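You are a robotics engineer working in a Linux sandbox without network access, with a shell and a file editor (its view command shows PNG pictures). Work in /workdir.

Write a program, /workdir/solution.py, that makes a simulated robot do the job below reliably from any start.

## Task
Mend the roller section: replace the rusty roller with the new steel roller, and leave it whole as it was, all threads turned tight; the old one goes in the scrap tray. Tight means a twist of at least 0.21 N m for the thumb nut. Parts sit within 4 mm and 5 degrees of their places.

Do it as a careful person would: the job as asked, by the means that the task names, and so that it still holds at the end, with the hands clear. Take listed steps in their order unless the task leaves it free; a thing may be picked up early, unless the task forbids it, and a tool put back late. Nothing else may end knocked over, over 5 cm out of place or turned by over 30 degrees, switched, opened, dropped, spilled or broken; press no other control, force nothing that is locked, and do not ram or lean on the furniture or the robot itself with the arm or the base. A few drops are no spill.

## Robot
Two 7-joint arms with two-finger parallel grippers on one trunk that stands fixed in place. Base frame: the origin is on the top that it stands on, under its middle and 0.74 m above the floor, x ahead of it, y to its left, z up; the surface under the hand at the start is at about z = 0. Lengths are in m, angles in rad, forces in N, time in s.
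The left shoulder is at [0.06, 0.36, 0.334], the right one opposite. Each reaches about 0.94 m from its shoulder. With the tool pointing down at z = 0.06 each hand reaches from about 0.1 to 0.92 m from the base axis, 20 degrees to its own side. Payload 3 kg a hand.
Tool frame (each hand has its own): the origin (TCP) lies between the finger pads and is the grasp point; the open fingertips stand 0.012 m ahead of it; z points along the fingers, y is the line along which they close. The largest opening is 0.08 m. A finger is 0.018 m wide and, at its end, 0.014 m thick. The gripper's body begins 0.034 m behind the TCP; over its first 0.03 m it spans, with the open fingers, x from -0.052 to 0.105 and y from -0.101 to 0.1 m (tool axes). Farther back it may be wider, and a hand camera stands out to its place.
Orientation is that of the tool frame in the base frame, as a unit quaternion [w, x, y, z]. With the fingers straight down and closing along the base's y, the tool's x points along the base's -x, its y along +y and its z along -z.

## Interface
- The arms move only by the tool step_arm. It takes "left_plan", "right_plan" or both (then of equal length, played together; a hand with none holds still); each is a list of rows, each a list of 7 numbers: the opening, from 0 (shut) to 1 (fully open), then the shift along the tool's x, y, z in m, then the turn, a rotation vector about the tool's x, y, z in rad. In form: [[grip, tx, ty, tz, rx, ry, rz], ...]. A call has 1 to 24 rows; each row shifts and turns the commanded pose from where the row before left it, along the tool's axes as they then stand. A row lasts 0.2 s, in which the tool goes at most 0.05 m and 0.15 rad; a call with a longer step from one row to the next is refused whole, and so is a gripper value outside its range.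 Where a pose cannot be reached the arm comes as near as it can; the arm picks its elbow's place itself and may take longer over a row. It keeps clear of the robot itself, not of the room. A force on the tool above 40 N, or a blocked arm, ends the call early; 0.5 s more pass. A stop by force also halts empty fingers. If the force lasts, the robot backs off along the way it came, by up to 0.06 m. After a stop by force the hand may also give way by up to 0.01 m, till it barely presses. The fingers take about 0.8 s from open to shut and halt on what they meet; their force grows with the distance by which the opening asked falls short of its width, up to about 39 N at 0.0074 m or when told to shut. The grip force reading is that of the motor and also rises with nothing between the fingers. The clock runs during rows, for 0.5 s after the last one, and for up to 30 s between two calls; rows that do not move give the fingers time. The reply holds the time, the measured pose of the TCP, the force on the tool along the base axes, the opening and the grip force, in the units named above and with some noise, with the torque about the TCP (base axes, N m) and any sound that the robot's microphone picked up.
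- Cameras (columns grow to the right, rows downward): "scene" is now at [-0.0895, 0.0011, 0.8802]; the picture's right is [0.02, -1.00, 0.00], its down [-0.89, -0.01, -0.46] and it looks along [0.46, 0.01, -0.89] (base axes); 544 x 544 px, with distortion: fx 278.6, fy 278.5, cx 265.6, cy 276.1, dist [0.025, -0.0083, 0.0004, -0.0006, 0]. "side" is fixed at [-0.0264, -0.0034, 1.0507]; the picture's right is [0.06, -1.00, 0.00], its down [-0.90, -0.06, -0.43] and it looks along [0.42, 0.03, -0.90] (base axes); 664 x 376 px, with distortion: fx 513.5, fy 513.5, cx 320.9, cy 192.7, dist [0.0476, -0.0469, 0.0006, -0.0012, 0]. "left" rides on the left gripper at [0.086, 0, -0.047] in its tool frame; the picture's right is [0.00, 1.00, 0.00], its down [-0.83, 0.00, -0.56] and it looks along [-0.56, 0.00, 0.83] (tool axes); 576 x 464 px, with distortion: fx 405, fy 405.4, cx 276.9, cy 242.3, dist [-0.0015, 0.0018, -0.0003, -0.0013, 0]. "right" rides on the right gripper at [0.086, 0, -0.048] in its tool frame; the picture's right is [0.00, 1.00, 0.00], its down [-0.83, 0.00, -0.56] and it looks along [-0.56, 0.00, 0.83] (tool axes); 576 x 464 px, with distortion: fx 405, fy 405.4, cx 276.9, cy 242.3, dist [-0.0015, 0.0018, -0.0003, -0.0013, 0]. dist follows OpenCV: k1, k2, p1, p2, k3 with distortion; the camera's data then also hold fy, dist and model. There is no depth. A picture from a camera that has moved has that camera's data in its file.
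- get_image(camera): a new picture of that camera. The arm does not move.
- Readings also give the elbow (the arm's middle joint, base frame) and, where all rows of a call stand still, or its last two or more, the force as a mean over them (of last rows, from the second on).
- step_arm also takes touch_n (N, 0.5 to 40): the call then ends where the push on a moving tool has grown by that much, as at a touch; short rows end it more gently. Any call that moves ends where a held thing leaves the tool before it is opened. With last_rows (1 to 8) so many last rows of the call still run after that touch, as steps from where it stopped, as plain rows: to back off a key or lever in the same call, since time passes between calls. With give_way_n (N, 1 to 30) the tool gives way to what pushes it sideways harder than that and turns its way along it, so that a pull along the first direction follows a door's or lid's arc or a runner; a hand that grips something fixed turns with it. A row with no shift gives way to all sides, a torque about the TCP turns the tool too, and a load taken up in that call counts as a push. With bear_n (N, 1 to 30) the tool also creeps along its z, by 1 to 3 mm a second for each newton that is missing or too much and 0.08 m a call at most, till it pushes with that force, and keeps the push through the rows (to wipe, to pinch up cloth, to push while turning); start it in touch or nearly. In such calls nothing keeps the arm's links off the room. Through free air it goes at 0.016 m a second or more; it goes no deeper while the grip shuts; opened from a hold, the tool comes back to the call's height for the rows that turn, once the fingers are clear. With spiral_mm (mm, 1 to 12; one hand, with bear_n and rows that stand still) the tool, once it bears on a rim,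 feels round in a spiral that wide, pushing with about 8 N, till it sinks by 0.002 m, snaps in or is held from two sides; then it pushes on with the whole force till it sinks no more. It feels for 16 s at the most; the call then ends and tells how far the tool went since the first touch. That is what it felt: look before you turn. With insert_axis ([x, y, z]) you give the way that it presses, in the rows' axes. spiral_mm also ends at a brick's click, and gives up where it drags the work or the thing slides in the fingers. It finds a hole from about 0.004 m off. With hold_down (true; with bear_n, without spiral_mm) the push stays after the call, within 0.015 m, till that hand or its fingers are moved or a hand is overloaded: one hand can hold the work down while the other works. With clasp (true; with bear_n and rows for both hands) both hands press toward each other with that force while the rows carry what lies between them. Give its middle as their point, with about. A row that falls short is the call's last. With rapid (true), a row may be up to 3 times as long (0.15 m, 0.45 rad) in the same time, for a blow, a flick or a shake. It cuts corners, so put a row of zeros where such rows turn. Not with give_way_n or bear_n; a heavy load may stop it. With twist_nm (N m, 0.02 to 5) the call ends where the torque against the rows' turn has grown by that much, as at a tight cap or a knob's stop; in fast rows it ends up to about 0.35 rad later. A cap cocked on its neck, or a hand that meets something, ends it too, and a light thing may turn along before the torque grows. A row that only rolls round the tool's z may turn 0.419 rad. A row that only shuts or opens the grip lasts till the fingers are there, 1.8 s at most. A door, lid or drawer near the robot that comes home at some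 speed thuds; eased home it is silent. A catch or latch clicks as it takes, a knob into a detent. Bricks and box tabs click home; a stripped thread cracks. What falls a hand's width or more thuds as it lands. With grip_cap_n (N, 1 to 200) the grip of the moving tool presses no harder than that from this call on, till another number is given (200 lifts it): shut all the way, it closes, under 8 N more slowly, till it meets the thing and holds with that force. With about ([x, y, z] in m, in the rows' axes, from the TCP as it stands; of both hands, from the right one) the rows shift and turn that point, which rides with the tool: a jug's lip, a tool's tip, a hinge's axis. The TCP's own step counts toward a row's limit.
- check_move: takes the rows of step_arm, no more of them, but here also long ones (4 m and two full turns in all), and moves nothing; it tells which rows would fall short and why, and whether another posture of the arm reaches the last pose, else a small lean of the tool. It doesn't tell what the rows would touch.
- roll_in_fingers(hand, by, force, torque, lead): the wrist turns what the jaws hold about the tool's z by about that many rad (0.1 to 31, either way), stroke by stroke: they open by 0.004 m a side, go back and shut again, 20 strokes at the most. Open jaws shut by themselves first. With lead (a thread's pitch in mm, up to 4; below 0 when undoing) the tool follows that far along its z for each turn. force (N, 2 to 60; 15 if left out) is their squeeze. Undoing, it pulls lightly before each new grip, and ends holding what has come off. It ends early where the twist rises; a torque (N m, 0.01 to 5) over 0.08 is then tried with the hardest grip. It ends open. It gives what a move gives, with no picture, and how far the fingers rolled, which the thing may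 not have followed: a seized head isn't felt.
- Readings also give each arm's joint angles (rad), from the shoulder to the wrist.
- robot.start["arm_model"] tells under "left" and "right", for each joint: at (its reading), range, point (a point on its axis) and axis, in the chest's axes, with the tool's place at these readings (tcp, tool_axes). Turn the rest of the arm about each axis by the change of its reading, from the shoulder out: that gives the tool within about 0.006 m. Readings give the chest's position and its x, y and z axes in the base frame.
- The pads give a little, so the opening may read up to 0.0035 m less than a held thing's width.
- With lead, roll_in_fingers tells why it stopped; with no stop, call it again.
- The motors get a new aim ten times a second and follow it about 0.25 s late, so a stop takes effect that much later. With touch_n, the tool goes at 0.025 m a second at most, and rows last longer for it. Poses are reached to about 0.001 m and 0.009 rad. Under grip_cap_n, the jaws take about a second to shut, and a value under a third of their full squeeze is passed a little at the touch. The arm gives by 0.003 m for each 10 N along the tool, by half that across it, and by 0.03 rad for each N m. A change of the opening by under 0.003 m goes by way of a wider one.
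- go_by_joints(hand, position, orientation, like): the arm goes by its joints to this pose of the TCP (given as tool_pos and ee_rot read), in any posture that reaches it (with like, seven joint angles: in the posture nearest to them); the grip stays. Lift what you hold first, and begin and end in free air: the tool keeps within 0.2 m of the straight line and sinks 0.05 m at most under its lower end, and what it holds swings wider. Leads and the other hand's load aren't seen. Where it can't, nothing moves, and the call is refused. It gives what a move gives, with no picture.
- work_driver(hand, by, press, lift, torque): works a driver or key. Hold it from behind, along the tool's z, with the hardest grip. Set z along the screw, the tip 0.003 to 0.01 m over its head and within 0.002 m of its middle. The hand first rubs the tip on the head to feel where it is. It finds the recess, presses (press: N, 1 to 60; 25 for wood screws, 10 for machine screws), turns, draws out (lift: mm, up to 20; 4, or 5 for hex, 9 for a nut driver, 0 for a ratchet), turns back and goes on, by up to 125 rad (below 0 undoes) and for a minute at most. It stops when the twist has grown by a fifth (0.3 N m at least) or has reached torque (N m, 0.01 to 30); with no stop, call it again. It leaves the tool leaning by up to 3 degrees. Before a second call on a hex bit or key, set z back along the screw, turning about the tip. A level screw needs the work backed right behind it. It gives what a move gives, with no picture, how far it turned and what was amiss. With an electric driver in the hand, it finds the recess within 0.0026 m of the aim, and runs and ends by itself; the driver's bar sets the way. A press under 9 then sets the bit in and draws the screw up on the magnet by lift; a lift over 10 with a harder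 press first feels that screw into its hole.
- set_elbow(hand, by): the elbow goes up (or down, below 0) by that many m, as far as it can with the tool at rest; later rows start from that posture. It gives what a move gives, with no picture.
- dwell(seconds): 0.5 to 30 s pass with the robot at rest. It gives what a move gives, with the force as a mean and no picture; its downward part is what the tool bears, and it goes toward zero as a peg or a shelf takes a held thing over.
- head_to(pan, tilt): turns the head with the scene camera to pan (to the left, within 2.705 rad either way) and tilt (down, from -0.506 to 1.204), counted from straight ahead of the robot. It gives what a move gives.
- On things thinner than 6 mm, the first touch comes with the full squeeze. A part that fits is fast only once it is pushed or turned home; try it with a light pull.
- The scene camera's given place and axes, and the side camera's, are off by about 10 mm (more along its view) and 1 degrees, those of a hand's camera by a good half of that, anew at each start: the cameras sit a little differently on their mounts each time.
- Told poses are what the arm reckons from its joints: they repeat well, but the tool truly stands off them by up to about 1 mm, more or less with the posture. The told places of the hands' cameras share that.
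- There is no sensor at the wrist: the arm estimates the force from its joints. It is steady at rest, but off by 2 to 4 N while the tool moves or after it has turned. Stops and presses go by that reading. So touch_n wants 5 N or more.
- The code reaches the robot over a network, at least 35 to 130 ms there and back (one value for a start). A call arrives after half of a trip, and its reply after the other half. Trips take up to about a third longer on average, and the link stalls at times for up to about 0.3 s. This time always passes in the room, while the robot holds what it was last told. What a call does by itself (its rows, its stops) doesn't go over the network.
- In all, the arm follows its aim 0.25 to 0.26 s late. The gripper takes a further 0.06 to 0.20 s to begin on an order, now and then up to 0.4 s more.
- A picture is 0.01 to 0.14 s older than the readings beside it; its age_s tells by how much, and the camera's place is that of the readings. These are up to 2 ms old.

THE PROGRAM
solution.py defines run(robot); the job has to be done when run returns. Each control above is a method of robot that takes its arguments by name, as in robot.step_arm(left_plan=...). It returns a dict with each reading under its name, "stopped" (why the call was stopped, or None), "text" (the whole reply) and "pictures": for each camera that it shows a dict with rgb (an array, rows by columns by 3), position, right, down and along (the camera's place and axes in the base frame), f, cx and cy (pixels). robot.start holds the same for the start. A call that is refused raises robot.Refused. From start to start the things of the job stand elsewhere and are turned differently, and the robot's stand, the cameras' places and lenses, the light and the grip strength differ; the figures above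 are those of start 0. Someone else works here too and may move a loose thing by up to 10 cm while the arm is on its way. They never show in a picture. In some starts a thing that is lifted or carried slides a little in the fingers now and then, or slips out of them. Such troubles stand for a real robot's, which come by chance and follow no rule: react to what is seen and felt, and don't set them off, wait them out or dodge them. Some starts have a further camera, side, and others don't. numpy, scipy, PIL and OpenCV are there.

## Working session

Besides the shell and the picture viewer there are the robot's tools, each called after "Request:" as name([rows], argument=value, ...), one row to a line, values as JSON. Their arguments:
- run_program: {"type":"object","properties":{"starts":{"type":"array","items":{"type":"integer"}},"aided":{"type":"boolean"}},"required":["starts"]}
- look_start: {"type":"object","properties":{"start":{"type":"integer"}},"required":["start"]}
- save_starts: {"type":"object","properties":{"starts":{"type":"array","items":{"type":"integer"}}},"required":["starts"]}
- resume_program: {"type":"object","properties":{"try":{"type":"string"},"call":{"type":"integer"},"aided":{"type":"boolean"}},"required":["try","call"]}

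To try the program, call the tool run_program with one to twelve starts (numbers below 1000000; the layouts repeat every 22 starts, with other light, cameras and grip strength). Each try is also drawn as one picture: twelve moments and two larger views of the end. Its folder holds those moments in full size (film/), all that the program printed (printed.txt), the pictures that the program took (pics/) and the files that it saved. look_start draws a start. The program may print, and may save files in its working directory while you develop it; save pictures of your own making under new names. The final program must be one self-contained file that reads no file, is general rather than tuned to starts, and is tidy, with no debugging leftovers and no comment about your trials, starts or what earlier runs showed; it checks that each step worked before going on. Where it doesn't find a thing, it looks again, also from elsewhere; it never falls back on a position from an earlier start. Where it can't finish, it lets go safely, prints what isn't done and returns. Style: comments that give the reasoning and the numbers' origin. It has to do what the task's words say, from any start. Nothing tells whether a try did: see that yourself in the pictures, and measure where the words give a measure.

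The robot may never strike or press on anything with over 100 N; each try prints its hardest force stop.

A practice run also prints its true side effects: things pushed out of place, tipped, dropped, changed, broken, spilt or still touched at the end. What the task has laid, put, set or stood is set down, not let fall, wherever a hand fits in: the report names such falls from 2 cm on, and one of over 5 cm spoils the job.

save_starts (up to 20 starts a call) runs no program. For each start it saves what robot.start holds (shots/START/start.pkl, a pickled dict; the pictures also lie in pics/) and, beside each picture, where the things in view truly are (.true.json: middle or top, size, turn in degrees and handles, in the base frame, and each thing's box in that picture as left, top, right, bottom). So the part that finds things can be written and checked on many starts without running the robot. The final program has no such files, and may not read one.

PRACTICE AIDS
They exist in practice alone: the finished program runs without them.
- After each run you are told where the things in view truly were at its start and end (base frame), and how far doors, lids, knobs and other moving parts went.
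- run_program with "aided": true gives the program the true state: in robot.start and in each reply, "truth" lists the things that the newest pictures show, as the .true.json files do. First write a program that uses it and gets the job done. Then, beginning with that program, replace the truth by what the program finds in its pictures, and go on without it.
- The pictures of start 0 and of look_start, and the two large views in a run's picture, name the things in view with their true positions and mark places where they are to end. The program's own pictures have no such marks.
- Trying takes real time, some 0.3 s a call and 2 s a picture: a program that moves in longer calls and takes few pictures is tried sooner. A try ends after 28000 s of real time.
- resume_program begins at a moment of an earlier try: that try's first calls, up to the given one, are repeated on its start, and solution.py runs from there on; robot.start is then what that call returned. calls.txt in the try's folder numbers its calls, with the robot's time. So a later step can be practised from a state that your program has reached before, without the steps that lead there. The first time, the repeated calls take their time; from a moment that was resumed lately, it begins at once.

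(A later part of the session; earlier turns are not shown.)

```bash
cd /workdir; cat src/c_vision.py
```

```text
REACHES = (30, 20, 12, 8, 5, 3, 2.5, 2)  # how many pixels from the outline an edge is looked for, round by round


class View:
    """One picture and the camera that took it."""

    def __init__(self, picture, mount, hidden_by=()):
        u, _, v = np.linalg.svd(np.array([picture['right'], picture['down'], picture['along']]).T)
        self.told_axes, self.told_eye = u @ v, np.array(picture['position'], float)
        self.told = pose_of(self.told_eye, self.told_axes)
        self.focal = np.array([picture['f'], picture.get('fy', picture['f'])])
        self.centre = np.array([picture['cx'], picture['cy']])
        self.dist = picture.get('dist', np.zeros(5))
        self.size = np.array(picture['rgb'].shape[1::-1])
        self.hidden_by = list(hidden_by)
        self.set_mount(mount)
        rgb = self.rgb = picture['rgb'].astype(np.float32)
        red, green, blue = cv2.split(cv2.GaussianBlur(rgb, (0, 0), 0.8))
        self.channels = {'light': (red + green + blue) / 3,
                         'yellow': (red + green) / 2 - blue,
                         'red': red - green}

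    def set_mount(self, mount):
        """mount: the camera's true shift and turn from its told place, in its own axes."""
        self.eye = self.told_eye + self.told_axes @ mount[:3]
        self.axes = self.told_axes @ turn(mount[3:])

    def within(self, pose):
        """The same view, reckoned in the axes of that pose."""
        view, back = copy.copy(self), inverse(pose)
        view.eye, view.axes = point(back, self.eye), rotation(back) @ self.axes
        view.hidden_by = [(parts, compose(back, theirs)) for parts, theirs in self.hidden_by]
        return view

    def project(self, points):
        """Pixels of the points, and which of them lie in front of the lens."""
        local = (points - self.eye) @ self.axes
        x, y = (local[:, :2] / np.maximum(local[:, 2:], 1e-4)).T
        r2 = np.minimum(x * x + y * y, 3.0)
        k1, k2, p1, p2, k3 = self.dist
        radial = 1 + r2 * (k1 + r2 * (k2 + r2 * k3))
        bent = np.c_[x * radial + 2 * p1 * x * y + p2 * (r2 + 2 * x * x),
                     y * radial + 2 * p2 * x * y + p1 * (r2 + 2 * y * y)]
        return bent * self.focal + self.centre, (x * x + y * y < 25) & (local[:, 2] > 0.005)

    def inside(self, pixels, border=3):
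        return ((pixels > border) & (pixels < self.size - 1 - border)).all(axis=1)

    def covered(self, places):
        """Which places lie behind something else."""
        found = np.zeros(len(places), bool)
        for parts, pose in self.hidden_by:
            found |= hidden(self.eye, places, parts, pose)
        return found

    def sample(self, image, pixels):
        pixels = pixels.astype(np.float32)
        return cv2.remap(image, pixels[..., 0], pixels[..., 1], cv2.INTER_LINEAR, borderMode=cv2.BORDER_REPLICATE)

    def from_above(self, middle, half, cell):
        """The level square about middle as a camera at the same place, looking straight down, would see it."""
        count = int(round(half / cell))
        steps = np.arange(-count, count + 1) * cell
        x, y = np.meshgrid(steps, -steps)
        places = np.c_[x.ravel(), y.ravel(), 0 * x.ravel()] + middle
        pixels, ahead = self.project(places)
        shown = ahead & self.inside(pixels)
        shown[shown] = ~self.covered(places[shown])
        blur = 0.3 * cell * self.focal[0] / np.linalg.norm(middle - self.eye)
        picture = dict(rgb=self.sample(cv2.GaussianBlur(self.rgb, (0, 0), blur), pixels.reshape(*x.shape, 2)),
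                       position=self.eye, right=[1, 0, 0], down=[0, -1, 0], along=[0, 0, -1],
                       f=(self.eye[2] - middle[2]) / cell,
                       cx=count + (self.eye[0] - middle[0]) / cell, cy=count - (self.eye[1] - middle[1]) / cell)
        above = View(picture, np.zeros(6))
        above.places, above.shown = places.reshape(*x.shape, 3), shown.reshape(x.shape)
        return above


def hidden(eye, points, parts, pose):
    """Which points have a solid part between them and the eye."""
    axes = rotation(pose)
    eye, rays = (eye - pose[:3]) @ axes, (points - eye) @ axes
    found = np.zeros(len(points), bool)
    for part in parts:
        if part.planes is not None:
            # Shrunk by 0.4 mm, so that a part does not hide its own outline.
            gap = part.planes[:, :3] @ eye + part.planes[:, 3] + 0.0004
            slope = rays @ part.planes[:, :3].T
            cut = -gap / np.where(slope == 0, 1e-12, slope)
            enter = np.where(slope < 0, cut, 0).max(axis=1)
            found |= enter < np.minimum(np.where(slope >= 0, cut, 1).min(axis=1), 1)
    return found


def outline(view, parts, pose, spacing=5.0, whole=False):
    """Points on the parts' visible outlines: place, pixel, outward normal in the picture, part."""
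    rows = []
    for index, part in enumerate(parts):
        rim = part.rim(view, pose) if part.channels else []
        if len(rim) < 2:
            continue
        side = np.diff(view.project(rim)[0], axis=0)
        length = np.hypot(*side.T) + 1e-9
        ends = np.cumsum(length)
        count = max(int(ends[-1] / spacing), 8)
        at = (np.arange(count) + 0.5) * ends[-1] / count
        k = np.searchsorted(ends, at)
        share = ((at - ends[k]) / length[k] + 1)[:, None]
        # Evenly spaced in the picture means evenly spaced in inverse depth.
        near, far = (1 / ((rim[i] - view.eye) @ view.axes[:, 2:]) for i in (k, k + 1))
        share = share * far / (share * far + (1 - share) * near)
        places = rim[k] + share * (rim[k + 1] - rim[k])
        rows.append(np.c_[places, side[k, 1] / length[k], -side[k, 0] / length[k], np.full(count, index)])
    rows = np.vstack(rows) if rows else np.zeros((0, 6))
    pixels = view.project(rows[:, :3])[0]
    rows, pixels = rows[view.inside(pixels) | whole], pixels[view.inside(pixels) | whole]
    keep = ~hidden(view.eye, rows[:, :3], parts, pose) & ~view.covered(rows[:, :3])
    return rows[keep, :3], pixels[keep], rows[keep, 3:5], rows[keep, 5].astype(int)


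def edge_offsets(view, parts, pixels, normals, which, reach):
    """How far out along each normal the nearest sharp step lies, in pixels (nan: none)."""
    steps = np.arange(-reach - 4, reach + 4.01, 0.5)
    offsets = np.full(len(pixels), np.nan)
    tangents = normals[:, ::-1] * [1, -1]
    for index in np.unique(which):
        part, rows = parts[index], which == index
        line = pixels[rows, None] + steps[:, None] * normals[rows, None]
        profile = np.array([sum(view.sample(view.channels[name], line + k * tangents[rows, None]) for k in (-1.5, 0, 1.5)) / 3
                            for name in part.channels])
        fall = (profile[..., :-4] - profile[..., 4:]) / 2
        # Shading and highlights on steel change smoothly: take off the slope 2.5 px to either side.
        sharp = fall[..., 5:-5] - (fall[..., :-10] + fall[..., 10:]) / 2
        fall, at = fall[..., 5:-5], steps[7:-7]
        sign = part.sign or np.sign(fall)
        strength = np.minimum(sign * fall, 2 * sign * sharp).max(axis=0)
        score = np.sqrt(np.maximum(strength, 0)) * np.exp(-0.5 * (at / reach) ** 2)
        peak = (strength[:, 1:-1] >= strength[:, :-2]) & (strength[:, 1:-1] > strength[:, 2:])
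        best = np.argmax(score[:, 1:-1] * peak, axis=1) + 1
        n = np.arange(len(best))
        a, b, c = (strength[n, best + k] for k in (-1, 0, 1))
        fine = 0.25 * (a - c) / np.minimum(a - 2 * b + c, -1e-6)
        offsets[rows] = np.where(peak[n, best - 1] & (b > 1.5), at[best] + fine, np.nan)
    return offsets


def fit(views, parts, pose, slack, mount=None, mount_slack=None, reaches=REACHES, trace=None):
    """Move the pose (and the camera's mount, if given) till the outlines lie on the pictures' edges.

    slack: how far each number may be expected to stray from its first value.
    Returns the pose, the mount and the share of the outline that lies within 1.5 px of an edge.
    Short outlines count for more in it: a long edge alone would fit many a thing.
    """
    first = np.r_[pose, np.zeros(6) if mount is None else mount]
    stiffness = 1 / np.r_[slack, np.zeros(6) if mount is None else mount_slack].clip(1e-7) ** 2
    state, share = first.copy(), 0.0
    for reach in reaches:
        pose, slopes, misses, worths = state[:6], [], [], []
        hinges = np.c_[rotation(pose)[:, 0], heading(pose[5] + np.pi / 2), UP]
        for view in views:
            if mount is not None:
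                view.set_mount(state[6:])
            places, pixels, normals, which = outline(view, parts, pose)
            misses.append(edge_offsets(view, parts, pixels, normals, which, reach))
            worths.append(1 / np.sqrt(np.bincount(which)[which]))
            local = (places - view.eye) @ view.axes
            pull = normals * view.focal / local[:, 2:]
            pull = np.c_[pull, -(pull * local[:, :2]).sum(axis=1) / local[:, 2]]
            world = pull @ view.axes.T
            slopes.append(np.c_[world, np.cross(places - pose[:3], world) @ hinges, -pull, -np.cross(local, pull)])
            if trace is not None and reach == reaches[-1]:
                trace.append((view, places, pixels, normals, which, misses[-1]))
        slope, miss, worth = np.vstack(slopes), np.concatenate(misses), np.concatenate(worths)
        found = np.isfinite(miss)
        if found.sum() < 8:
            return first[:6], first[6:], 0.0
        slope, miss, step = slope[found], miss[found], np.zeros(12)
        for width in reach * np.array([1, 0.6, 0.4, 0.3, 0.3]):
            # Neighbouring points err together, so each counts as if good to 2 px only.
            weight = 0.25 / (1 + ((miss - slope @ step) / width) ** 2) ** 2
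            step = np.linalg.solve((slope.T * weight) @ slope + np.diag(stiffness),
                                   slope.T @ (weight * miss) + stiffness * (first - state))
        state += step
        share = worth[found] @ (abs(miss - slope @ step) < 1.5) / worth.sum()
    return state[:6], state[6:], share


def refine(view, parts, guess, slack):
    """The best of several fits: (share, pose). A long reach mends a poor guess, but may lose a good one."""
    best = 0.0, guess
    for skip in (4, 2, 0):
        pose, _, share = fit([view], parts, guess, slack, reaches=REACHES[skip:])
        best = max(best, (share, pose), key=first_of)
        if share > 0.9:
            break
    return best


def search(view, parts, middle, half, yaws, cell, count=12):
    """The level poses about middle at which the outline best matches the picture's edges: (score, pose)."""
    reach = int(max(np.hypot(*part.corners[:, :2].T).max() for part in parts) * 1.3 / cell) + 4
    rise = np.median([part.corners[:, 2].mean() for part in parts if part.channels]) * UP
    above = view.from_above(middle + rise, half + reach * cell, cell)
    shown = cv2.erode(above.shown.astype(np.uint8), np.ones((5, 5)))
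    edges = {}
    for name, image in above.channels.items():
        slope = (cv2.Sobel(image, cv2.CV_32F, 1, 0) + 1j * cv2.Sobel(image, cv2.CV_32F, 0, 1)) / 8
        # Steps of over some 4 grey levels a cell count alike; the bench's streaks are weaker.
        edges[name] = -slope / (abs(slope) + 4) * shown
    centre = above.project((middle + rise)[None])[0][0]
    best, best_yaw = np.full(shown.shape, -1.0), np.zeros(shown.shape)
    for yaw in yaws:
        _, pixels, normals, which = outline(above, parts, level(middle, yaw), 1.0, whole=True)
        columns, rows = np.clip(np.round(pixels - centre).astype(int) + reach, 0, 2 * reach).T
        kernels = {}
        for index in np.unique(which):
            part, chosen = parts[index], which == index
            normal = normals[chosen] @ [1, 1j]
            kernel = kernels.setdefault((part.channels[0], part.sign == 0), np.zeros((2 * reach + 1,) * 2, complex))
            # Doubling the angles makes a step count alike in either sense.
            np.add.at(kernel, (rows[chosen], columns[chosen]), part.sign * normal if part.sign else normal ** 2)
        score = 0
        for (channel, either), kernel in kernels.items():
            edge = edges[channel] ** 2 / (abs(edges[channel]) + 1e-6) if either else edges[channel]
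            for half_of in (np.real, np.imag):
                score += cv2.filter2D(half_of(edge).astype(np.float32), -1, half_of(kernel).astype(np.float32) / len(which))
        best_yaw[score > best] = yaw
        best = np.maximum(best, score)
    best, best_yaw, places = (a[reach:-reach, reach:-reach] for a in (best.astype(np.float32), best_yaw, above.places))
    peaks = np.argwhere(best == cv2.dilate(best, np.ones((7, 7))))
    peaks = peaks[np.argsort(-best[tuple(peaks.T)])[:count]]
    return [(best[r, c], level(places[r, c] - rise, best_yaw[r, c])) for r, c in peaks]


def colour(view, places):
    """Median hue (degrees), saturation and brightness of the picture at these places."""
    pixels, ahead = view.project(places)
    pixels = pixels[ahead & view.inside(pixels)]
    if not len(pixels):
        return np.full(3, np.nan)
    rgb = np.median(view.sample(view.rgb, pixels[None]), axis=1, keepdims=True)
    hue, saturation, brightness = cv2.cvtColor(rgb.astype(np.float32), cv2.COLOR_RGB2HSV)[0, 0]
    return np.array([wrap(hue, 360), saturation, brightness])


def large_patches(mask, cells):
    _, patch, stats, _ = cv2.connectedComponentsWithStats(mask.astype(np.uint8))
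    return mask & (stats[patch, cv2.CC_STAT_AREA] > cells)


def not_bench(view):
    """A 5 mm grid of places, and at which of them the head camera sees anything but bare bench."""
    above = view.from_above(BENCH, 0.8, 0.005)
    light = above.channels['light'] + 10
    shade = np.log(cv2.GaussianBlur(light, (0, 0), 0.7))
    slope = np.hypot(cv2.Sobel(shade, cv2.CV_32F, 1, 0), cv2.Sobel(shade, cv2.CV_32F, 0, 1)) / 8
    tint = np.dstack([above.channels[name] / light for name in ('yellow', 'red')])
    # Most of what lies near the middle is bench. The limits are about twice its streaks and shading.
    near = np.linalg.norm(above.places - BENCH, axis=2) < 0.45
    tint -= np.median(tint[near], axis=0)
    odd = (slope > 0.035) | (np.linalg.norm(tint, axis=2) > 0.1) | (abs(shade - np.median(shade[near])) > 0.35) | ~above.shown
    # The safety goggles are clear but for their blue strap, and reach up to 0.1 m beyond it.
    strap = large_patches(tint[..., 0] < -0.23, 6)
    odd |= cv2.distanceTransform(np.uint8(~strap), cv2.DIST_L2, 5) < 0.1 / 0.005
    return above.places, large_patches(odd, 12)
```

```bash
cd /workdir; cat src/d_arm.py src/e_things.py
```

```text
class Trouble(Exception):
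    """A step did not work. Looking again and repeating it may cure that."""


class OutOfReach(Trouble):
    """The arm cannot get there, and has not moved."""


# A hand's pose has its z up and its x the way the camera looks: the tool frame turned over.
OVER = np.diag([-1.0, 1.0, -1.0])
FULL_OPENING = 0.08
# Joint readings, alike for both arms. Folded, the hand swings round high over the bench.
# Stowed, the arm leans away backwards, out of the head camera's view and the other arm's way.
FOLDED = np.array([-1.2, -0.35, 0.0, 2.15, 0.0, 1.34, -0.785])
STOWED = np.array([-2.75, 0.35, 0.0, 1.55, 0.0, 1.24, -0.785])
# Facing, the hands point at each other from 0.2 m apart, 0.42 m over the bench.
FACING = np.array([0.22, -0.32, -0.06, 2.58, 1.67, 1.43, 0.08])
TALL = 0.28  # the leaflet, the tallest thing on the bench, stands 0.27 m high
HIGH = 0.40
TIGHT = 0.32  # N m: half as much again as is asked for, since the arm only estimates its twist
# Distances from the shoulder between which an upright hand can work. Nearer than EASY the upper arm stands
# straight up, two of its axes fall in line, and the hand may wander as it turns.
NEAREST, EASY, FARTHEST = 0.33, 0.45, 0.78


class Arm:
    def __init__(self, robot, side):
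        self.robot, self.side = robot, side
        self.sign = 1 if side == 'left' else -1
        self.model = robot.start['arm_model'][side]
        self.chest = np.array(robot.start['chest position'])
        self.shoulder = self.chest + self.model['point'][1]
        self.read(robot.start)
        self.opening = min(self.gap, FULL_OPENING)
        self.mount = np.zeros(6)
        self.in_camera = compose(inverse(View(robot.start['pictures'][side], self.mount).told), self.pose)

    def read(self, reply):
        w, x, y, z = reply[self.side + '_ee_rot']
        self.pose = pose_of(reply[self.side + '_tool_pos'], Rotation.from_quat([x, y, z, w]).as_matrix() @ OVER)
        self.gap = reply[self.side + '_finger_gap']
        self.joints = np.array(reply[self.side + '_joint angles'])
        # The last joint tells which whole turn the yaw is in.
        rough = self.bearing(self.pose) + self.sign * self.joints[6]
        self.pose[5] = rough + wrap(self.pose[5] - rough)

    def bearing(self, place):
        return np.arctan2(place[1] - self.shoulder[1], place[0] - self.shoulder[0])

    def easy_yaw(self, place):
        """The yaw at which the wrist is in the middle of its range of 2.86 rad either way."""
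        return self.bearing(place) + self.sign * np.mean(self.model['range'][6])

    def wound(self, pose):
        easy = self.easy_yaw(pose)
        return np.r_[pose[:5], easy + wrap(pose[5] - easy)]

    def facing(self, pose, askew=0.0):
        """Of the two yaws along a long thing, or askew to it, the one that has the camera on the shoulder's side."""
        bearing = self.bearing(pose)
        return bearing + wrap(pose[5] + askew - bearing, np.pi)

    def strain(self, place):
        """How far the place lies out of easy reach."""
        span = apart(place, self.shoulder)
        return abs(span - np.clip(span, NEAREST, FARTHEST)) + 0.2 * np.maximum(EASY - span, 0)

    def drawn_in(self, pose):
        """The nearest pose that is in reach even from high up, where the reach is 3 cm shorter."""
        return moved(pose, -max(apart(pose, self.shoulder) - FARTHEST + 0.03, 0) * heading(self.bearing(pose)))

    def rows(self, way, step, rate):
        rows, last = [], self.pose
        for start, goal in zip([self.pose] + way, way):
            change = goal - start
            count = int(max(np.linalg.norm(change[:3]) / step, np.linalg.norm(change[3:]) / rate)) + 1
            for k in range(1, count + 1):
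                pose = start + change * k / count
                tool = rotation(last) @ OVER
                twist = Rotation.from_matrix(tool.T @ rotation(pose) @ OVER).as_rotvec()
                rows.append([self.opening / FULL_OPENING, *((pose[:3] - last[:3]) @ tool), *twist])
                last = pose
        return rows

    def play(self, rows, **stops):
        """Returns why the arm stopped early, or None."""
        for k in range(0, len(rows), 24):
            reply = self.robot.step_arm(**{self.side + '_plan': np.array(rows[k:k + 24], float).tolist()}, **stops)
            self.read(reply)
            if reply['stopped']:
                return reply['stopped']

    def reaches(self, way):
        rows = self.rows([self.wound(pose) for pose in way], 1.0, 2.0)
        try:
            reply = self.robot.check_move(**{self.side + '_plan': np.array(rows, float).tolist()})
        except self.robot.Refused:
            return False
        return 'fall short' not in reply['text']

    def go(self, *way, step=0.04, rate=0.14):
        way = [self.wound(pose) for pose in way]
        stopped = self.play(self.rows(way, step, rate))
        if stopped:
            raise Trouble(f'the {self.side} arm {stopped}')
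        if np.linalg.norm(self.pose[:3] - way[-1][:3]) > 0.01:
            raise Trouble(f'the {self.side} arm fell short')

    def shift(self, by):
        """Moves straight, whichever way the hand points."""
        if stopped := self.play(self.rows([moved(self.pose, by)], 0.01, 0.1)):
            raise Trouble(f'the {self.side} arm {stopped}')

    def settle(self, pose):
        """Friction in the joints leaves the hand up to 1 mm and 0.009 rad off: take that out."""
        self.go(pose, step=0.02)
        for _ in range(5):
            miss = self.wound(pose) - self.pose
            if abs(miss[:3]).max() < 0.0003 and abs(miss[5]) < 0.0025:
                break
            self.go(pose)

    def feel(self, pose, force, step=0.004):
        """Moves slowly toward the pose. True if the hand met something on the way.

        The force is only estimated from the joints, so a stop counts once it repeats at the same place.
        """
        last = np.full(3, np.inf)
        while stopped := self.play(self.rows([self.wound(pose)], step, 0.1), touch_n=force):
            if 'left the tool' in stopped:
                raise Trouble('the part slipped out of the fingers')
            if np.linalg.norm(self.pose[:3] - last) < 0.0015:
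                return True
            last = self.pose[:3]
        return False

    def jaws(self, opening):
        self.opening = opening
        self.play([[opening / FULL_OPENING, 0, 0, 0, 0, 0, 0]] * 2)

    def spin(self, opening, yaw, rise=0.0):
        """Sets the jaws, then turns the hand about its own axis."""
        self.opening, by = opening, yaw - self.pose[5]
        count, grip = int(abs(by) / 0.41) + 1, opening / FULL_OPENING
        if stopped := self.play([[grip, 0, 0, 0, 0, 0, 0]] + [[grip, 0, 0, -rise / count, 0, 0, -by / count]] * count):
            raise Trouble(f'the {self.side} arm {stopped}')

    def tighten(self, by):
        """Rolls the nut between the fingers on by that angle at most. Returns the angle, and whether it got tight."""
        reply = self.robot.roll_in_fingers(hand=self.side, by=by, force=30, torque=TIGHT, lead=1000 * PITCH)
        self.read(reply)
        self.opening = self.gap
        stopped = reply['stopped'] or ''
        if 'force on the tool' in stopped or 'nothing' in stopped:
            raise Trouble(f'the nut does not turn: {stopped}')
        return reply['fingers rolled'], 'torque asked' in stopped

    def swing(self, joints):
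        """Goes to these joint readings, in steps short enough for go_by_joints to accept."""
        start = self.joints
        count = int(abs(joints[0] - start[0]) / 1.25) + 1
        for k in range(1, count + 1):
            posture = start + (joints - start) * k / count
            axes, shift = np.eye(3), np.zeros(3)
            for pivot, axis, angle in zip(self.model['point'], self.model['axis'], posture - self.model['at']):
                joint = turn(np.array(axis) / np.linalg.norm(axis) * angle)
                shift, axes = shift + axes @ (pivot - joint @ pivot), axes @ joint
            x, y, z, w = Rotation.from_matrix(axes @ np.transpose(self.model['tool_axes'])).as_quat()
            place = axes @ self.model['tcp'] + shift + self.chest
            self.read(self.robot.go_by_joints(hand=self.side, position=place.tolist(),
                                              orientation=[w, x, y, z], like=posture.tolist()))

    def rise(self):
        bearing = self.bearing(self.pose)
        high = level(self.shoulder * FLAT + EASY * heading(bearing) + HIGH * UP, bearing)
        self.play(self.rows([self.drawn_in(at_height(self.pose, max(self.pose[2], TALL + 0.02))), high], 0.045, 0.14))

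    def face(self, place):
        self.swing(np.r_[np.clip(-self.sign * self.bearing(place), -1.2, 1.2), FOLDED[1:]])

    def stow(self):
        self.swing(FOLDED)
        self.swing(STOWED)

    def look(self):
        """A picture from this hand. Its camera's axes also tell the hand's pose, to one more digit."""
        view = View(self.robot.get_image(camera=self.side)['pictures'][self.side], self.mount)
        view.hand = compose(view.told, self.in_camera)
        fingers = [Part(box([0, side * (self.gap / 2 + 0.016), 0.011], [0.026, 0.03, 0.05])) for side in (-1, 1)]
        view.hidden_by.append((fingers, view.hand))
        return view


LOW = 0.065  # the hand's body still passes 2 cm over the studs, and a load has under 5 cm to fall
CARRY = 0.115


class Thing:
    """Something on the bench, and where it was last seen."""

    def __init__(self, name, parts, size, seat=None, holds=(), above=0.0, peek=(0, 0), good=0.65):
        self.name, self.parts, self.size = name, parts, np.array(size)
        self.seat = seat  # its pose in the frame's axes, once the section is whole
        self.above = above  # the hand's height over its middle
        self.holds = [self.hold(along) for along in holds]  # best first
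        self.peek = peek  # how far back and inward of its goal the camera sees past it, when it is held
        self.good = good  # the share of its outline that must fit a picture
        self.pose, self.handled = None, False
        self.round = size[0] == size[1]
        self.opening = size[1] + (0.01 if self.round else 0.014)
        # The hand's height over the frame with this load, which then passes the studs by 8 mm or more.
        self.carry = 0.103 if self.round else CARRY

    def hold(self, along):
        return level([along, 0, self.above], 0)

    def gap_to(self, places, hollow=False):
        """How far these places lie outside its plan or, if it is hollow, inside its 4 mm walls."""
        out = (abs((places - self.pose[:3]) @ about_z(self.pose[5])) - self.size / 2)[..., :2]
        return np.linalg.norm(np.maximum(out, 0), axis=-1) + hollow * np.maximum(-out.max(axis=-1) - 0.004, 0)

    def top(self):
        return self.pose[2] + self.size[2] / 2

    def spine(self, share=1.0):
        """Points along its length, in its own axes."""
        return np.linspace(-0.5, 0.5, 9)[:, None] * self.size * [share, 0, 0]

    def seats(self):
        """Its poses in the frame that look alike."""
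        return [compose(self.seat, level(np.zeros(3), angle)) for angle in all_round(8 if self.round else 2)]

    def slack(self, shift, tilt, yaw):
        """For fit: a nut's yaw and a roller's roll do not show."""
        return np.r_[np.ones(3) * shift, 0 if self.size[1] == self.size[2] else tilt, tilt, 0 if self.round else yaw]


# Holds for a nut in a tight place: the hand leans, so that its camera or its body passes over what is in the way.
# At 0.45 rad its fingertips are still 2 mm over the bench.
LEANING = [compose(np.r_[0, 0, 0, 0, lean, 0], level([along, 0, 0.011], 0))
           for along in (0, 0.005, -0.005) for lean in (0.33, 0.45, 0.2, 0.1, -0.33)]


def make_nut(stud):
    # 5 mm past the middle the camera sees the bore. The fingertips, 12 mm under the hand's point,
    # cover the wheel and stay 4 mm over the keeper and the rollers.
    return Thing('thumb nut', nut_parts(), [2 * NUT_RADIUS, 2 * NUT_RADIUS, NUT_HEIGHT],
                 level(stud + NUT_Z * UP, 0), [0.005], 0.009, good=0.6)


def make_keeper(stud):
    # 7 mm past the middle the camera sees the stud's hole, and the fingers still fit between two rollers.
    # Its long edges alone make up to 0.79 of a close outline, and fit anywhere along it.
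    return Thing('keeper', keeper_parts(), KEEPER, level(stud + KEEPER_Z * UP, 0), [0.007], 0.008, (0, 0.04), 0.83)


def make_roller(name, channels):
    # 35 mm or more short of the middle, the camera sees the near end. Held over 60 mm short, a roller droops.
    return Thing(name, roller_parts(channels=channels), [2 * STUB_END, 2 * ROLLER_RADIUS, 2 * ROLLER_RADIUS],
                 None, [-0.035, -0.05], 0.005, (0.045, 0))
```

```bash
cd /workdir; sed -n 1,380p src/f_job.py
```

```text
ALOFT = TALL + 0.04  # from here on the fingertips pass over everything
MARGIN = 0.04
# Points round the underside of the hand, in its own axes, as the other hand's camera shows it, less 3 mm in height:
# the gripper's body, the block on its front, and the camera.
HAND = np.vstack([box(0.031 * UP, [0.042, 0, 0]) + [0, y, 0] for y in np.linspace(-0.1, 0.1, 7)]
                 + [box([0.042, 0, 0.043], [0.022, 0.032, 0]), box([-0.097, 0, 0.047], [0.02, 0.03, 0]), [[-0.06, 0, 0.07]]])
# The fingers' tips and knuckles, opened for a nut.
TIPS = box(-0.012 * UP, [0.018, 0.068, 0])
FINGERS = np.vstack([TIPS, box(0.02 * UP, [0.022, 0.094, 0])])
DETOURS = [np.zeros(3)] + [r * heading(a) for r in (0.06, 0.12, 0.2) for a in np.arange(8) * np.pi / 4]
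LEAD = PITCH / (2 * np.pi)
STROKE = 2.4
TRIES = 6


class Job:
    def __init__(self, robot):
        self.robot = robot
        self.arms = [Arm(robot, side) for side in ('left', 'right')]
        self.arm = self.held = self.in_hand = None
        self.frame = Thing('frame', whole_frame_parts(), [RAIL[0], 2 * RAIL_V + RAIL[1], 2 * FRAME_TOP])
        self.tray = Thing('scrap tray', tray_parts(), TRAY)
        self.old, self.new = make_roller('rusty roller', 'red light'), make_roller('new roller', 'light red')
        self.nuts, self.keepers = [make_nut(stud) for stud in STUDS], [make_keeper(stud) for stud in STUDS]
        self.things = [self.frame, self.tray, self.old, self.new, *self.nuts, *self.keepers]
        self.idle = []  # the slots of the rollers that stay
        self.bumps = []  # poses that the hand could not get down to
        self.low_clutter = self.tall_clutter = None  # the places of what else is on the bench

    # ---- Getting about

    def known(self, *but):
        return [thing for thing in self.things if thing.pose is not None and thing not in (self.held, *but)]

    def room(self, places):
        """How far, sideways, each place is from anything that reaches up to it."""
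        # The rim of the low clutter is mostly shadow.
        gaps = [(self.low_clutter.query(places[..., :2])[0] + 0.015, 0.02), (self.tall_clutter.query(places[..., :2])[0], ALOFT + 0.02)]
        gaps += [(thing.gap_to(places, hollow=thing is self.tray), thing.top()) for thing in self.known()]
        gaps += [(np.maximum(apart(places, stud) - 0.005, 0), STUD_TOP) for stud in point(self.frame.pose, STUDS)]
        return np.min([np.where(places[..., 2] < top, gap, 1) for gap, top in gaps], axis=0)

    def sight(self, place, eye):
        """By how much the line of sight to a nut at that place clears what else is there."""
        return self.room(np.linspace(place[:3] + NUT_HEIGHT * UP, eye, 30)).min()

    def hand_room(self, poses):
        body = HAND
        if self.held:
            underside = point(self.in_hand, self.held.spine()) - (self.held.size[2] / 2 + 0.008) * UP
            body = np.vstack([HAND, underside])
        return self.room(np.array([point(pose, body) for pose in poses])).min(axis=1)

    def room_along(self, way):
        return self.hand_room(np.linspace(way[:-1], way[1:], 9).reshape(-1, 6)).min()

    def risk(self, poses):
        """For each pose of the hand: how far it or its load comes within the margin, or out of easy reach."""
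        return np.maximum(MARGIN - self.hand_room(poses), 0) + [0.2 * self.arm.strain(pose) for pose in poses]

    def gate(self, pose):
        """A nut that slips over the frame may fall in under the rollers, so it comes and goes by the rail's outside."""
        if self.held not in self.nuts or self.frame.gap_to(pose[:3]) > 0:
            return pose
        u, v, _ = point(inverse(self.frame.pose), pose[:3])
        return np.r_[point(self.frame.pose, [u, np.sign(v) * (RAIL_V + 0.065), pose[2]]), pose[3:]]

    def ways(self, goal):
        """Up, across and down again, the shortest safe way first. A load stays low, in case it slips."""
        first, last, ways = self.gate(self.arm.pose), self.gate(goal), []
        usual = np.clip(max(first[2], last[2]), self.held.carry if self.held else CARRY, ALOFT)
        for z in (LOW, usual) if self.held else (usual, ALOFT):
            start, end = at_height(first, z), at_height(last, z)
            if z > CARRY + 0.05:
                start, end = self.arm.drawn_in(start), self.arm.drawn_in(end)
            for shift in DETOURS:
                via = moved((start + end) / 2, shift)
                poses = np.vstack([np.linspace(start, via, 7), np.linspace(via, end, 7)])
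                risk = self.risk(poses) + 0.03 * (self.held in self.nuts) * (self.frame.gap_to(poses[:, :3]) < 0.02)
                if z > LOW or self.room_along([start, via, end]) > 0.02:
                    cost = 40 * risk.mean() + apart(start, via) + apart(via, end) + 2 * z
                    ways.append((cost, [first, start, via, end, last, goal]))
        return [way for _, way in sorted(ways, key=first_of)]

    def travel(self, plans):
        """Takes the hand to the first pose of one of the plans, and returns that plan's index.

        A plan lists poses that the arm must be able to pass. Earlier plans are preferred, unless they are riskier.
        """
        arm = self.arm
        plans = [[arm.wound(pose) for pose in plan] for plan in plans]
        for k in np.argsort([0.001 * k + self.risk(plan).max() for k, plan in enumerate(plans)]):
            for way in self.ways(plans[k][0])[:7:3]:
                if not arm.reaches(way + plans[k][1:]):
                    continue
                if self.room_along(way) > 0.005:
                    arm.go(*way, step=0.025 if self.held else 0.04)
                elif any(arm.feel(pose, 10, step=0.005) for pose in way):
                    raise Trouble('the hand met something on its way')
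                return k
        raise OutOfReach(f'the {arm.side} arm does not reach there')

    def arms_for(self, *places):
        """Both arms, first the one that reaches these places more easily."""
        return sorted(self.arms, key=lambda arm: max(map(arm.strain, places)) + 0.004 * (arm is not self.arm))

    def serves(self, place):
        """True if the working arm is the better one for that place, which saves a change of arms."""
        return self.arms_for(place)[0] is self.arm

    def use(self, arm, toward=BENCH):
        """One arm works at a time, and the other stands back. An arm with a load stays."""
        if arm is not self.arm and not self.held:
            if self.arm:
                self.arm.rise()
                self.arm.stow()
                self.arm = None
            if arm:
                arm.swing(FOLDED)
                arm.face(toward)
                self.arm = arm

    # ---- Finding things

    def look(self, at):
        view = self.arm.look()
        if self.held:
            view.hidden_by.append((self.held.parts, compose(view.hand, self.in_hand)))
        view.hidden_by += [(thing.parts, thing.pose) for thing in self.known(at, self.tray)]
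        return view

    def overview(self):
        self.use(None)
        self.robot.head_to(pan=0, tilt=1.1)
        shoulders = [Part(rings(arm.shoulder, 2, [(-0.05, 0.09), (0.03, 0.1)])) for arm in self.arms]
        return View(self.robot.get_image(camera='scene')['pictures']['scene'], np.zeros(6), [(shoulders, np.zeros(6))])

    def look_down(self, thing, pose, z):
        """A picture with the pose in its middle, from that height, or from aloft if there is no room."""
        # Seen from its side, both ends of a roller are in the picture.
        yaws = self.arm.facing(pose, np.pi / 2 * (thing in (self.old, self.new))) + all_round(8)
        if thing.round:
            # A nut can hide behind a rail or the tray's wall.
            yaws = sorted(self.arm.bearing(pose) + all_round(16),
                          key=lambda yaw: -min(self.sight(pose, pose[:3] + 0.15 * UP - 0.09 * heading(yaw)), 0.04))[:8]
        plans = []
        for height in sorted({max(z, CARRY), ALOFT}):
            # The camera sits 0.086 m behind and 0.047 m over the hand's point, and looks ahead by 6 in 10.
            ahead = 0.6 * (height - pose[2] + 0.047) - 0.086
            plans += [[self.arm.drawn_in(level(pose[:3] * FLAT - ahead * heading(yaw) + height * UP, yaw))]
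                      for yaw in yaws]
        self.travel(plans)
        return self.look(thing)

    def mistaken(self, view, thing, pose):
        """True if the thing would be sunk in the bench there, or if a known part of much its shape shows there."""
        if thing in (self.frame, self.tray):
            return False
        others = [other.pose for other in self.known(thing, self.frame, self.tray) if other.round == thing.round]
        others += [compose(self.frame.pose, level([u, 0, AXLE_Z], np.pi / 2)) for u in self.idle if not thing.round]
        for other in others:
            # One picture tells little of depth, so the pose slides along the line of sight to the other's height.
            sight = pose[:3] - view.eye
            along, across, _ = point(inverse(other), view.eye + sight * (other[2] - view.eye[2]) / sight[2])
            alike = thing.round or abs(wrap(pose[5] - other[5], np.pi)) < 0.15
            if alike and abs(along) < thing.size[0] / 2 and abs(across) < 0.015:
                return True
        return pose[2] < self.on_bench(thing, pose)[2] - 0.005

    def matches(self, view, thing, middle, half, cell, count):
        """Poses about middle where the picture looks like the thing: (score, pose), best first."""
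        yaws = [0] if thing.round else np.arange(0, np.pi, 4 * cell / thing.size[0])
        found = search(view, thing.parts, middle, half, yaws, cell, count + 40)
        return [(score, pose) for score, pose in found if not self.mistaken(view, thing, pose)][:count]

    def measure(self, view, thing, guess):
        """How well the thing's outline fits near the guess, and its pose there. A nut may lie on its head."""
        tilt = 0.002 if thing in (self.frame, self.tray) else 0.03
        slack = thing.slack([0.01, 0.01, tilt / 3], tilt, 0.03)
        guess = at_height(guess, max(guess[2], self.on_bench(thing, guess)[2]))
        if thing.round:
            guess[3:5] = np.pi * overturned(guess), 0
        share, pose = refine(view, thing.parts, guess, slack)
        if thing.round and share < 0.9 and not self.on_stud(thing, guess):
            other_way = np.r_[guess[:3], np.pi - guess[3], guess[4:]]
            share, pose = max((share, pose), refine(view, thing.parts, other_way, slack), key=first_of)
        if self.mistaken(view, thing, pose):
            return 0.0, pose
        # The leaflet's print has edges enough to fit much of any outline.
        return share - 0.15 * (self.tall_clutter.query(pose[:2])[0] < 0.005), pose

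    def best_fit(self, view, thing, middle, half, cell):
        fits = [self.measure(view, thing, guess) for _, guess in self.matches(view, thing, middle, half, cell, 5)]
        return max(fits, key=first_of, default=(0.0, None))

    def on_bench(self, thing, place):
        return place[:3] * FLAT + (thing is not self.frame) * thing.size[2] / 2 * UP

    def head_matches(self, view, thing):
        found = self.matches(view, thing, self.on_bench(thing, BENCH), 0.6, 0.003 if thing.size[1] < 0.1 else 0.004, 150)
        if thing is self.new:
            # Steel shows little from afar, so it must also be grey and have bare bench round it.
            places, odd = not_bench(view)
            odd = cKDTree(places[odd][~view.covered(places[odd]), :2])
            ring = rings(np.zeros(3), 2, [(0, 1)]) * [0.17, 0.08, 0]
            found = [(score * (odd.query(point(pose, ring)[:, :2])[0] > 0.006).mean(), pose) for score, pose in found
                     if colour(view, point(pose, thing.spine(0.7)))[1] < 0.3 and self.frame.gap_to(pose[:3]) > 0.02]
        # Chance edges score up to about 0.27.
        return [pose for score, pose in sorted(found, key=first_of, reverse=True) if score > 0.28]

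    def leads(self, thing):
        """Poses worth a close look. The search widens from where the thing was to the whole bench."""
        last = [] if thing.pose is None else [thing.pose]

        def places():
            yield from last
            yield from self.head_matches(self.overview(), thing)[:3]
            yield from (level([x, y, 0], 0) for y in (0.45, 0.2, -0.05, -0.3, -0.5) for x in (0.22, 0.46))

        yield from last
        seen = []
        for place in places():
            if all(apart(place, other) > 0.06 for other in seen):
                seen.append(place)
                self.use(self.arms_for(place)[0], place)
                with contextlib.suppress(OutOfReach):
                    view = self.look_down(thing, place, ALOFT)
                    # A thing that slipped may also lie on top of the rollers.
                    found = [self.best_fit(view, thing, self.on_bench(thing, place) + lift * UP, 0.2, 0.003)
                             for lift in [0] + [FRAME_TOP] * thing.handled]
                    yield from (pose for share, pose in sorted(found, key=first_of, reverse=True) if share > 0.55)

    def find(self, thing, arm=None):
        for lead in self.leads(thing):
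            self.use(arm or self.arms_for(lead)[0], lead)
            for _ in range(2):
                try:
                    view = self.look_down(thing, lead, lead[2] + 0.06 + 0.4 * thing.size[0])
                except OutOfReach:
                    break
                share, pose = self.measure(view, thing, lead)
                if share < max(thing.good, 0.8):
                    share, pose = max((share, pose), self.best_fit(view, thing, lead[:3], 0.12, 0.002), key=first_of)
                if share > thing.good and apart(pose, lead) < 0.04:
                    return self.place(thing, pose)
                if share < 0.5:
                    break
                lead = pose
        raise Trouble(f'the {thing.name} was not found')

    def place(self, thing, pose):
        """Notes where the thing is. What lies in the frame or the tray has moved with it."""
        if thing in (self.frame, self.tray) and thing.pose is not None:
            pose = np.r_[pose[:5], thing.pose[5] + wrap(pose[5] - thing.pose[5], np.pi)]
            for other in self.known(self.frame, self.tray):
                if thing.gap_to(other.pose[:3]) == 0:
                    other.pose = compose(pose, compose(inverse(thing.pose), other.pose))
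        thing.pose = pose

    def calibrate(self, arm):
        """Finds where the hand's camera truly sits, from pictures of the whole frame taken from all sides."""
        self.use(arm, self.frame.pose)
        frame = self.frame.pose
        frame[5] = wrap(frame[5], np.pi)
        views, far_side = [], -arm.sign * RAIL_V
        for u, v, z, yaw in ((-0.02, 0, ALOFT, 0), (0, 0.8, 0.19, -1.57), (0, 0.8, 0.17, -3.14), (0, 0.5, 0.2, 0.7),
                             (0, 1, 0.13, 0), (0, 1, CARRY, 0)):
            self.travel([[compose(frame, level([u, v * far_side, z], arm.sign * yaw + other))] for other in (0, 0.5, -0.5)])
            views.append(arm.look())
            if len(views) == 1:
                frame = self.matches(views[0], self.frame, frame[:3], 0.14, 0.003, 1)[0][1]
                frame[5] = wrap(frame[5], np.pi)
            # The slack is what the robot's data give for its cameras, and for a level bench at z = 0.
            frame, mount, share = fit(views, self.frame.parts, frame * [1, 1, 0, 0, 0, 1], [0.01, 0.01, 0.001, 0.002, 0.002, 0.03],
                                      np.zeros(6), [0.006] * 3 + [0.012] * 3)
            self.frame.pose = frame
        if share < self.frame.good:
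            raise Trouble('the pictures of the frame do not agree')
        arm.mount = mount
        for view in views:
            view.set_mount(mount)
        return views

    def map_clutter(self, view):
        """What the head camera sees within 4 cm of a found thing is that thing, its shadow or its cradle.

        So is a patch of under 0.025 m2, the size of the empty cradle. Anything else may be as tall as the leaflet.
        """
        grid, odd = not_bench(view)
        places, tall = grid[odd], odd.copy()
        gaps = [thing.gap_to(places + (view.eye - places) * z / view.eye[2]) for thing in self.known() for z in (0, thing.top())]
        tall[odd] = (np.min(gaps, axis=0) > 0.04) & ~view.covered(places)
        tall = large_patches(tall, 0.025 / 0.005 ** 2)
        self.low_clutter, self.tall_clutter = cKDTree(grid[odd & ~tall, :2]), cKDTree(grid[tall, :2])

    def survey(self):
        """Finds the things, the free bench, the cameras' true places and the rusty roller's slot."""
        view = self.overview()
        self.frame.pose = next(iter(self.head_matches(view, self.frame)), level(BENCH, 0))
        for thing in (self.tray, self.new):
            thing.pose = next(iter(self.head_matches(view, thing)), None)
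        self.map_clutter(view)
        for arm in self.arms_for(self.frame.pose):
            views = self.calibrate(arm)
        # Rust has a saturation of about 0.5, steel under 0.25.
        spines = [point(self.frame.pose, [[u, v, AXLE_Z + 0.01] for v in np.linspace(-0.08, 0.08, 17)]) for u in SLOTS]
        tints = np.nanmedian([[colour(view, spine)[1] for spine in spines] for view in views], axis=0)
        if not tints.max() > np.median(tints) + 0.15:
            raise Trouble('no roller looks rusty')
        slot = SLOTS[np.argmax(tints)]
        self.idle = [u for u in SLOTS if u != slot]
        self.old.seat = self.new.seat = level([slot, 0, AXLE_Z], np.pi / 2)
        for thing in (self.old, *self.keepers, *self.nuts):
            thing.pose = compose(self.frame.pose, thing.seat)
        # Nothing is taken apart before the new roller and the tray are known to be there.
        for thing in sorted((self.tray, self.new), key=lambda thing: thing.pose is None or not self.serves(thing.pose)):
            self.find(thing)
        self.map_clutter(view)
        self.frame.parts = bare_frame_parts(self.idle)

    # ---- Taking and setting down

    def on_stud(self, thing, pose):
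        return thing.round and pose[2] > NUT_Z - 0.005 and apart(pose, point(self.frame.pose, STUDS)).min() < 0.01

    def gripping(self, thing):
        # The pads give, so the gap reads up to 3.5 mm under the width.
        return -0.004 < self.arm.gap - thing.size[1] < 0.002

    def check_grip(self, thing):
        if not self.gripping(thing):
            raise Trouble(f'the {thing.name} is not in the fingers')

    def grasp(self, thing, holds, goals=(), fingers=FINGERS):
        """Closes the hand on the thing, with a hold from which the arm can take it to one of the goals."""
        arm = self.arm
        yaws = arm.facing(thing.pose) + np.array([0, np.pi])
        if thing.round:
            # Square to the frame, the hand comes closest to a rail.
            yaws = arm.bearing(thing.pose) + wrap(self.frame.pose[5] - arm.bearing(thing.pose), np.pi / 2) + all_round(24)

        def grip(hold, yaw):
            slope = thing.pose[4] * np.cos(thing.pose[5] - yaw)
            return moved(compose(level(thing.pose[:3], yaw), hold), -slope * hold[0] * UP)

        def plan(hold, yaw):
            hand = grip(hold, yaw)
            ends = sorted((compose(goal, hold) for goal in goals),
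                          key=lambda end: arm.strain(end) + 0.005 * abs(wrap(end[5] - arm.easy_yaw(end))))[:1]
            return [moved(hand, 0.035 * UP), hand] + [at_height(pose, CARRY) for end in ends for pose in (hand, end)] + ends

        def room(choice):
            hand = grip(*choice)
            return self.room(point(hand, np.vstack([HAND, fingers]))).min() if thing.round else 0.02

        # A hold that met something is not tried again, while there is another.
        choices = [choice for choice in itertools.product(holds, yaws) if room(choice) > 0.003]
        choices = [choice for choice in choices
                   if all(np.linalg.norm(wrap(grip(*choice) - bump)) > 0.03 for bump in self.bumps)] or choices
        choices.sort(key=lambda choice: -min(room(choice), 0.02))
        arm.opening = thing.opening
        hold, yaw = choices[self.travel([plan(*choice) for choice in choices])]
        # A last look, unless a rail is in the way: the thing may have been moved while the arm was on its way.
        view = self.look(thing)
        share, pose = self.measure(view, thing, thing.pose)
        if thing.round and share < 0.8 and self.sight(thing.pose, view.eye) < 0.01:
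            pose = thing.pose
        elif share < thing.good or apart(pose, thing.pose) > 0.01:
            raise Trouble(f'the {thing.name} is no longer where it was')
        if not thing.round:
            yaw += wrap(pose[5] - yaw, np.pi)
        thing.pose = np.r_[pose[:2], max(pose[2], thing.size[2] / 2), np.pi * overturned(pose), pose[4] * np.cos(pose[5] - yaw), yaw]
        goal = grip(hold, yaw)
        arm.settle(moved(goal, 0.025 * UP))
        if arm.feel(goal, 9) and arm.pose[2] > goal[2] + 0.002:
            self.bumps.append(goal)
            raise Trouble(f'the hand met something on its way to the {thing.name}')
        arm.settle(goal)
```

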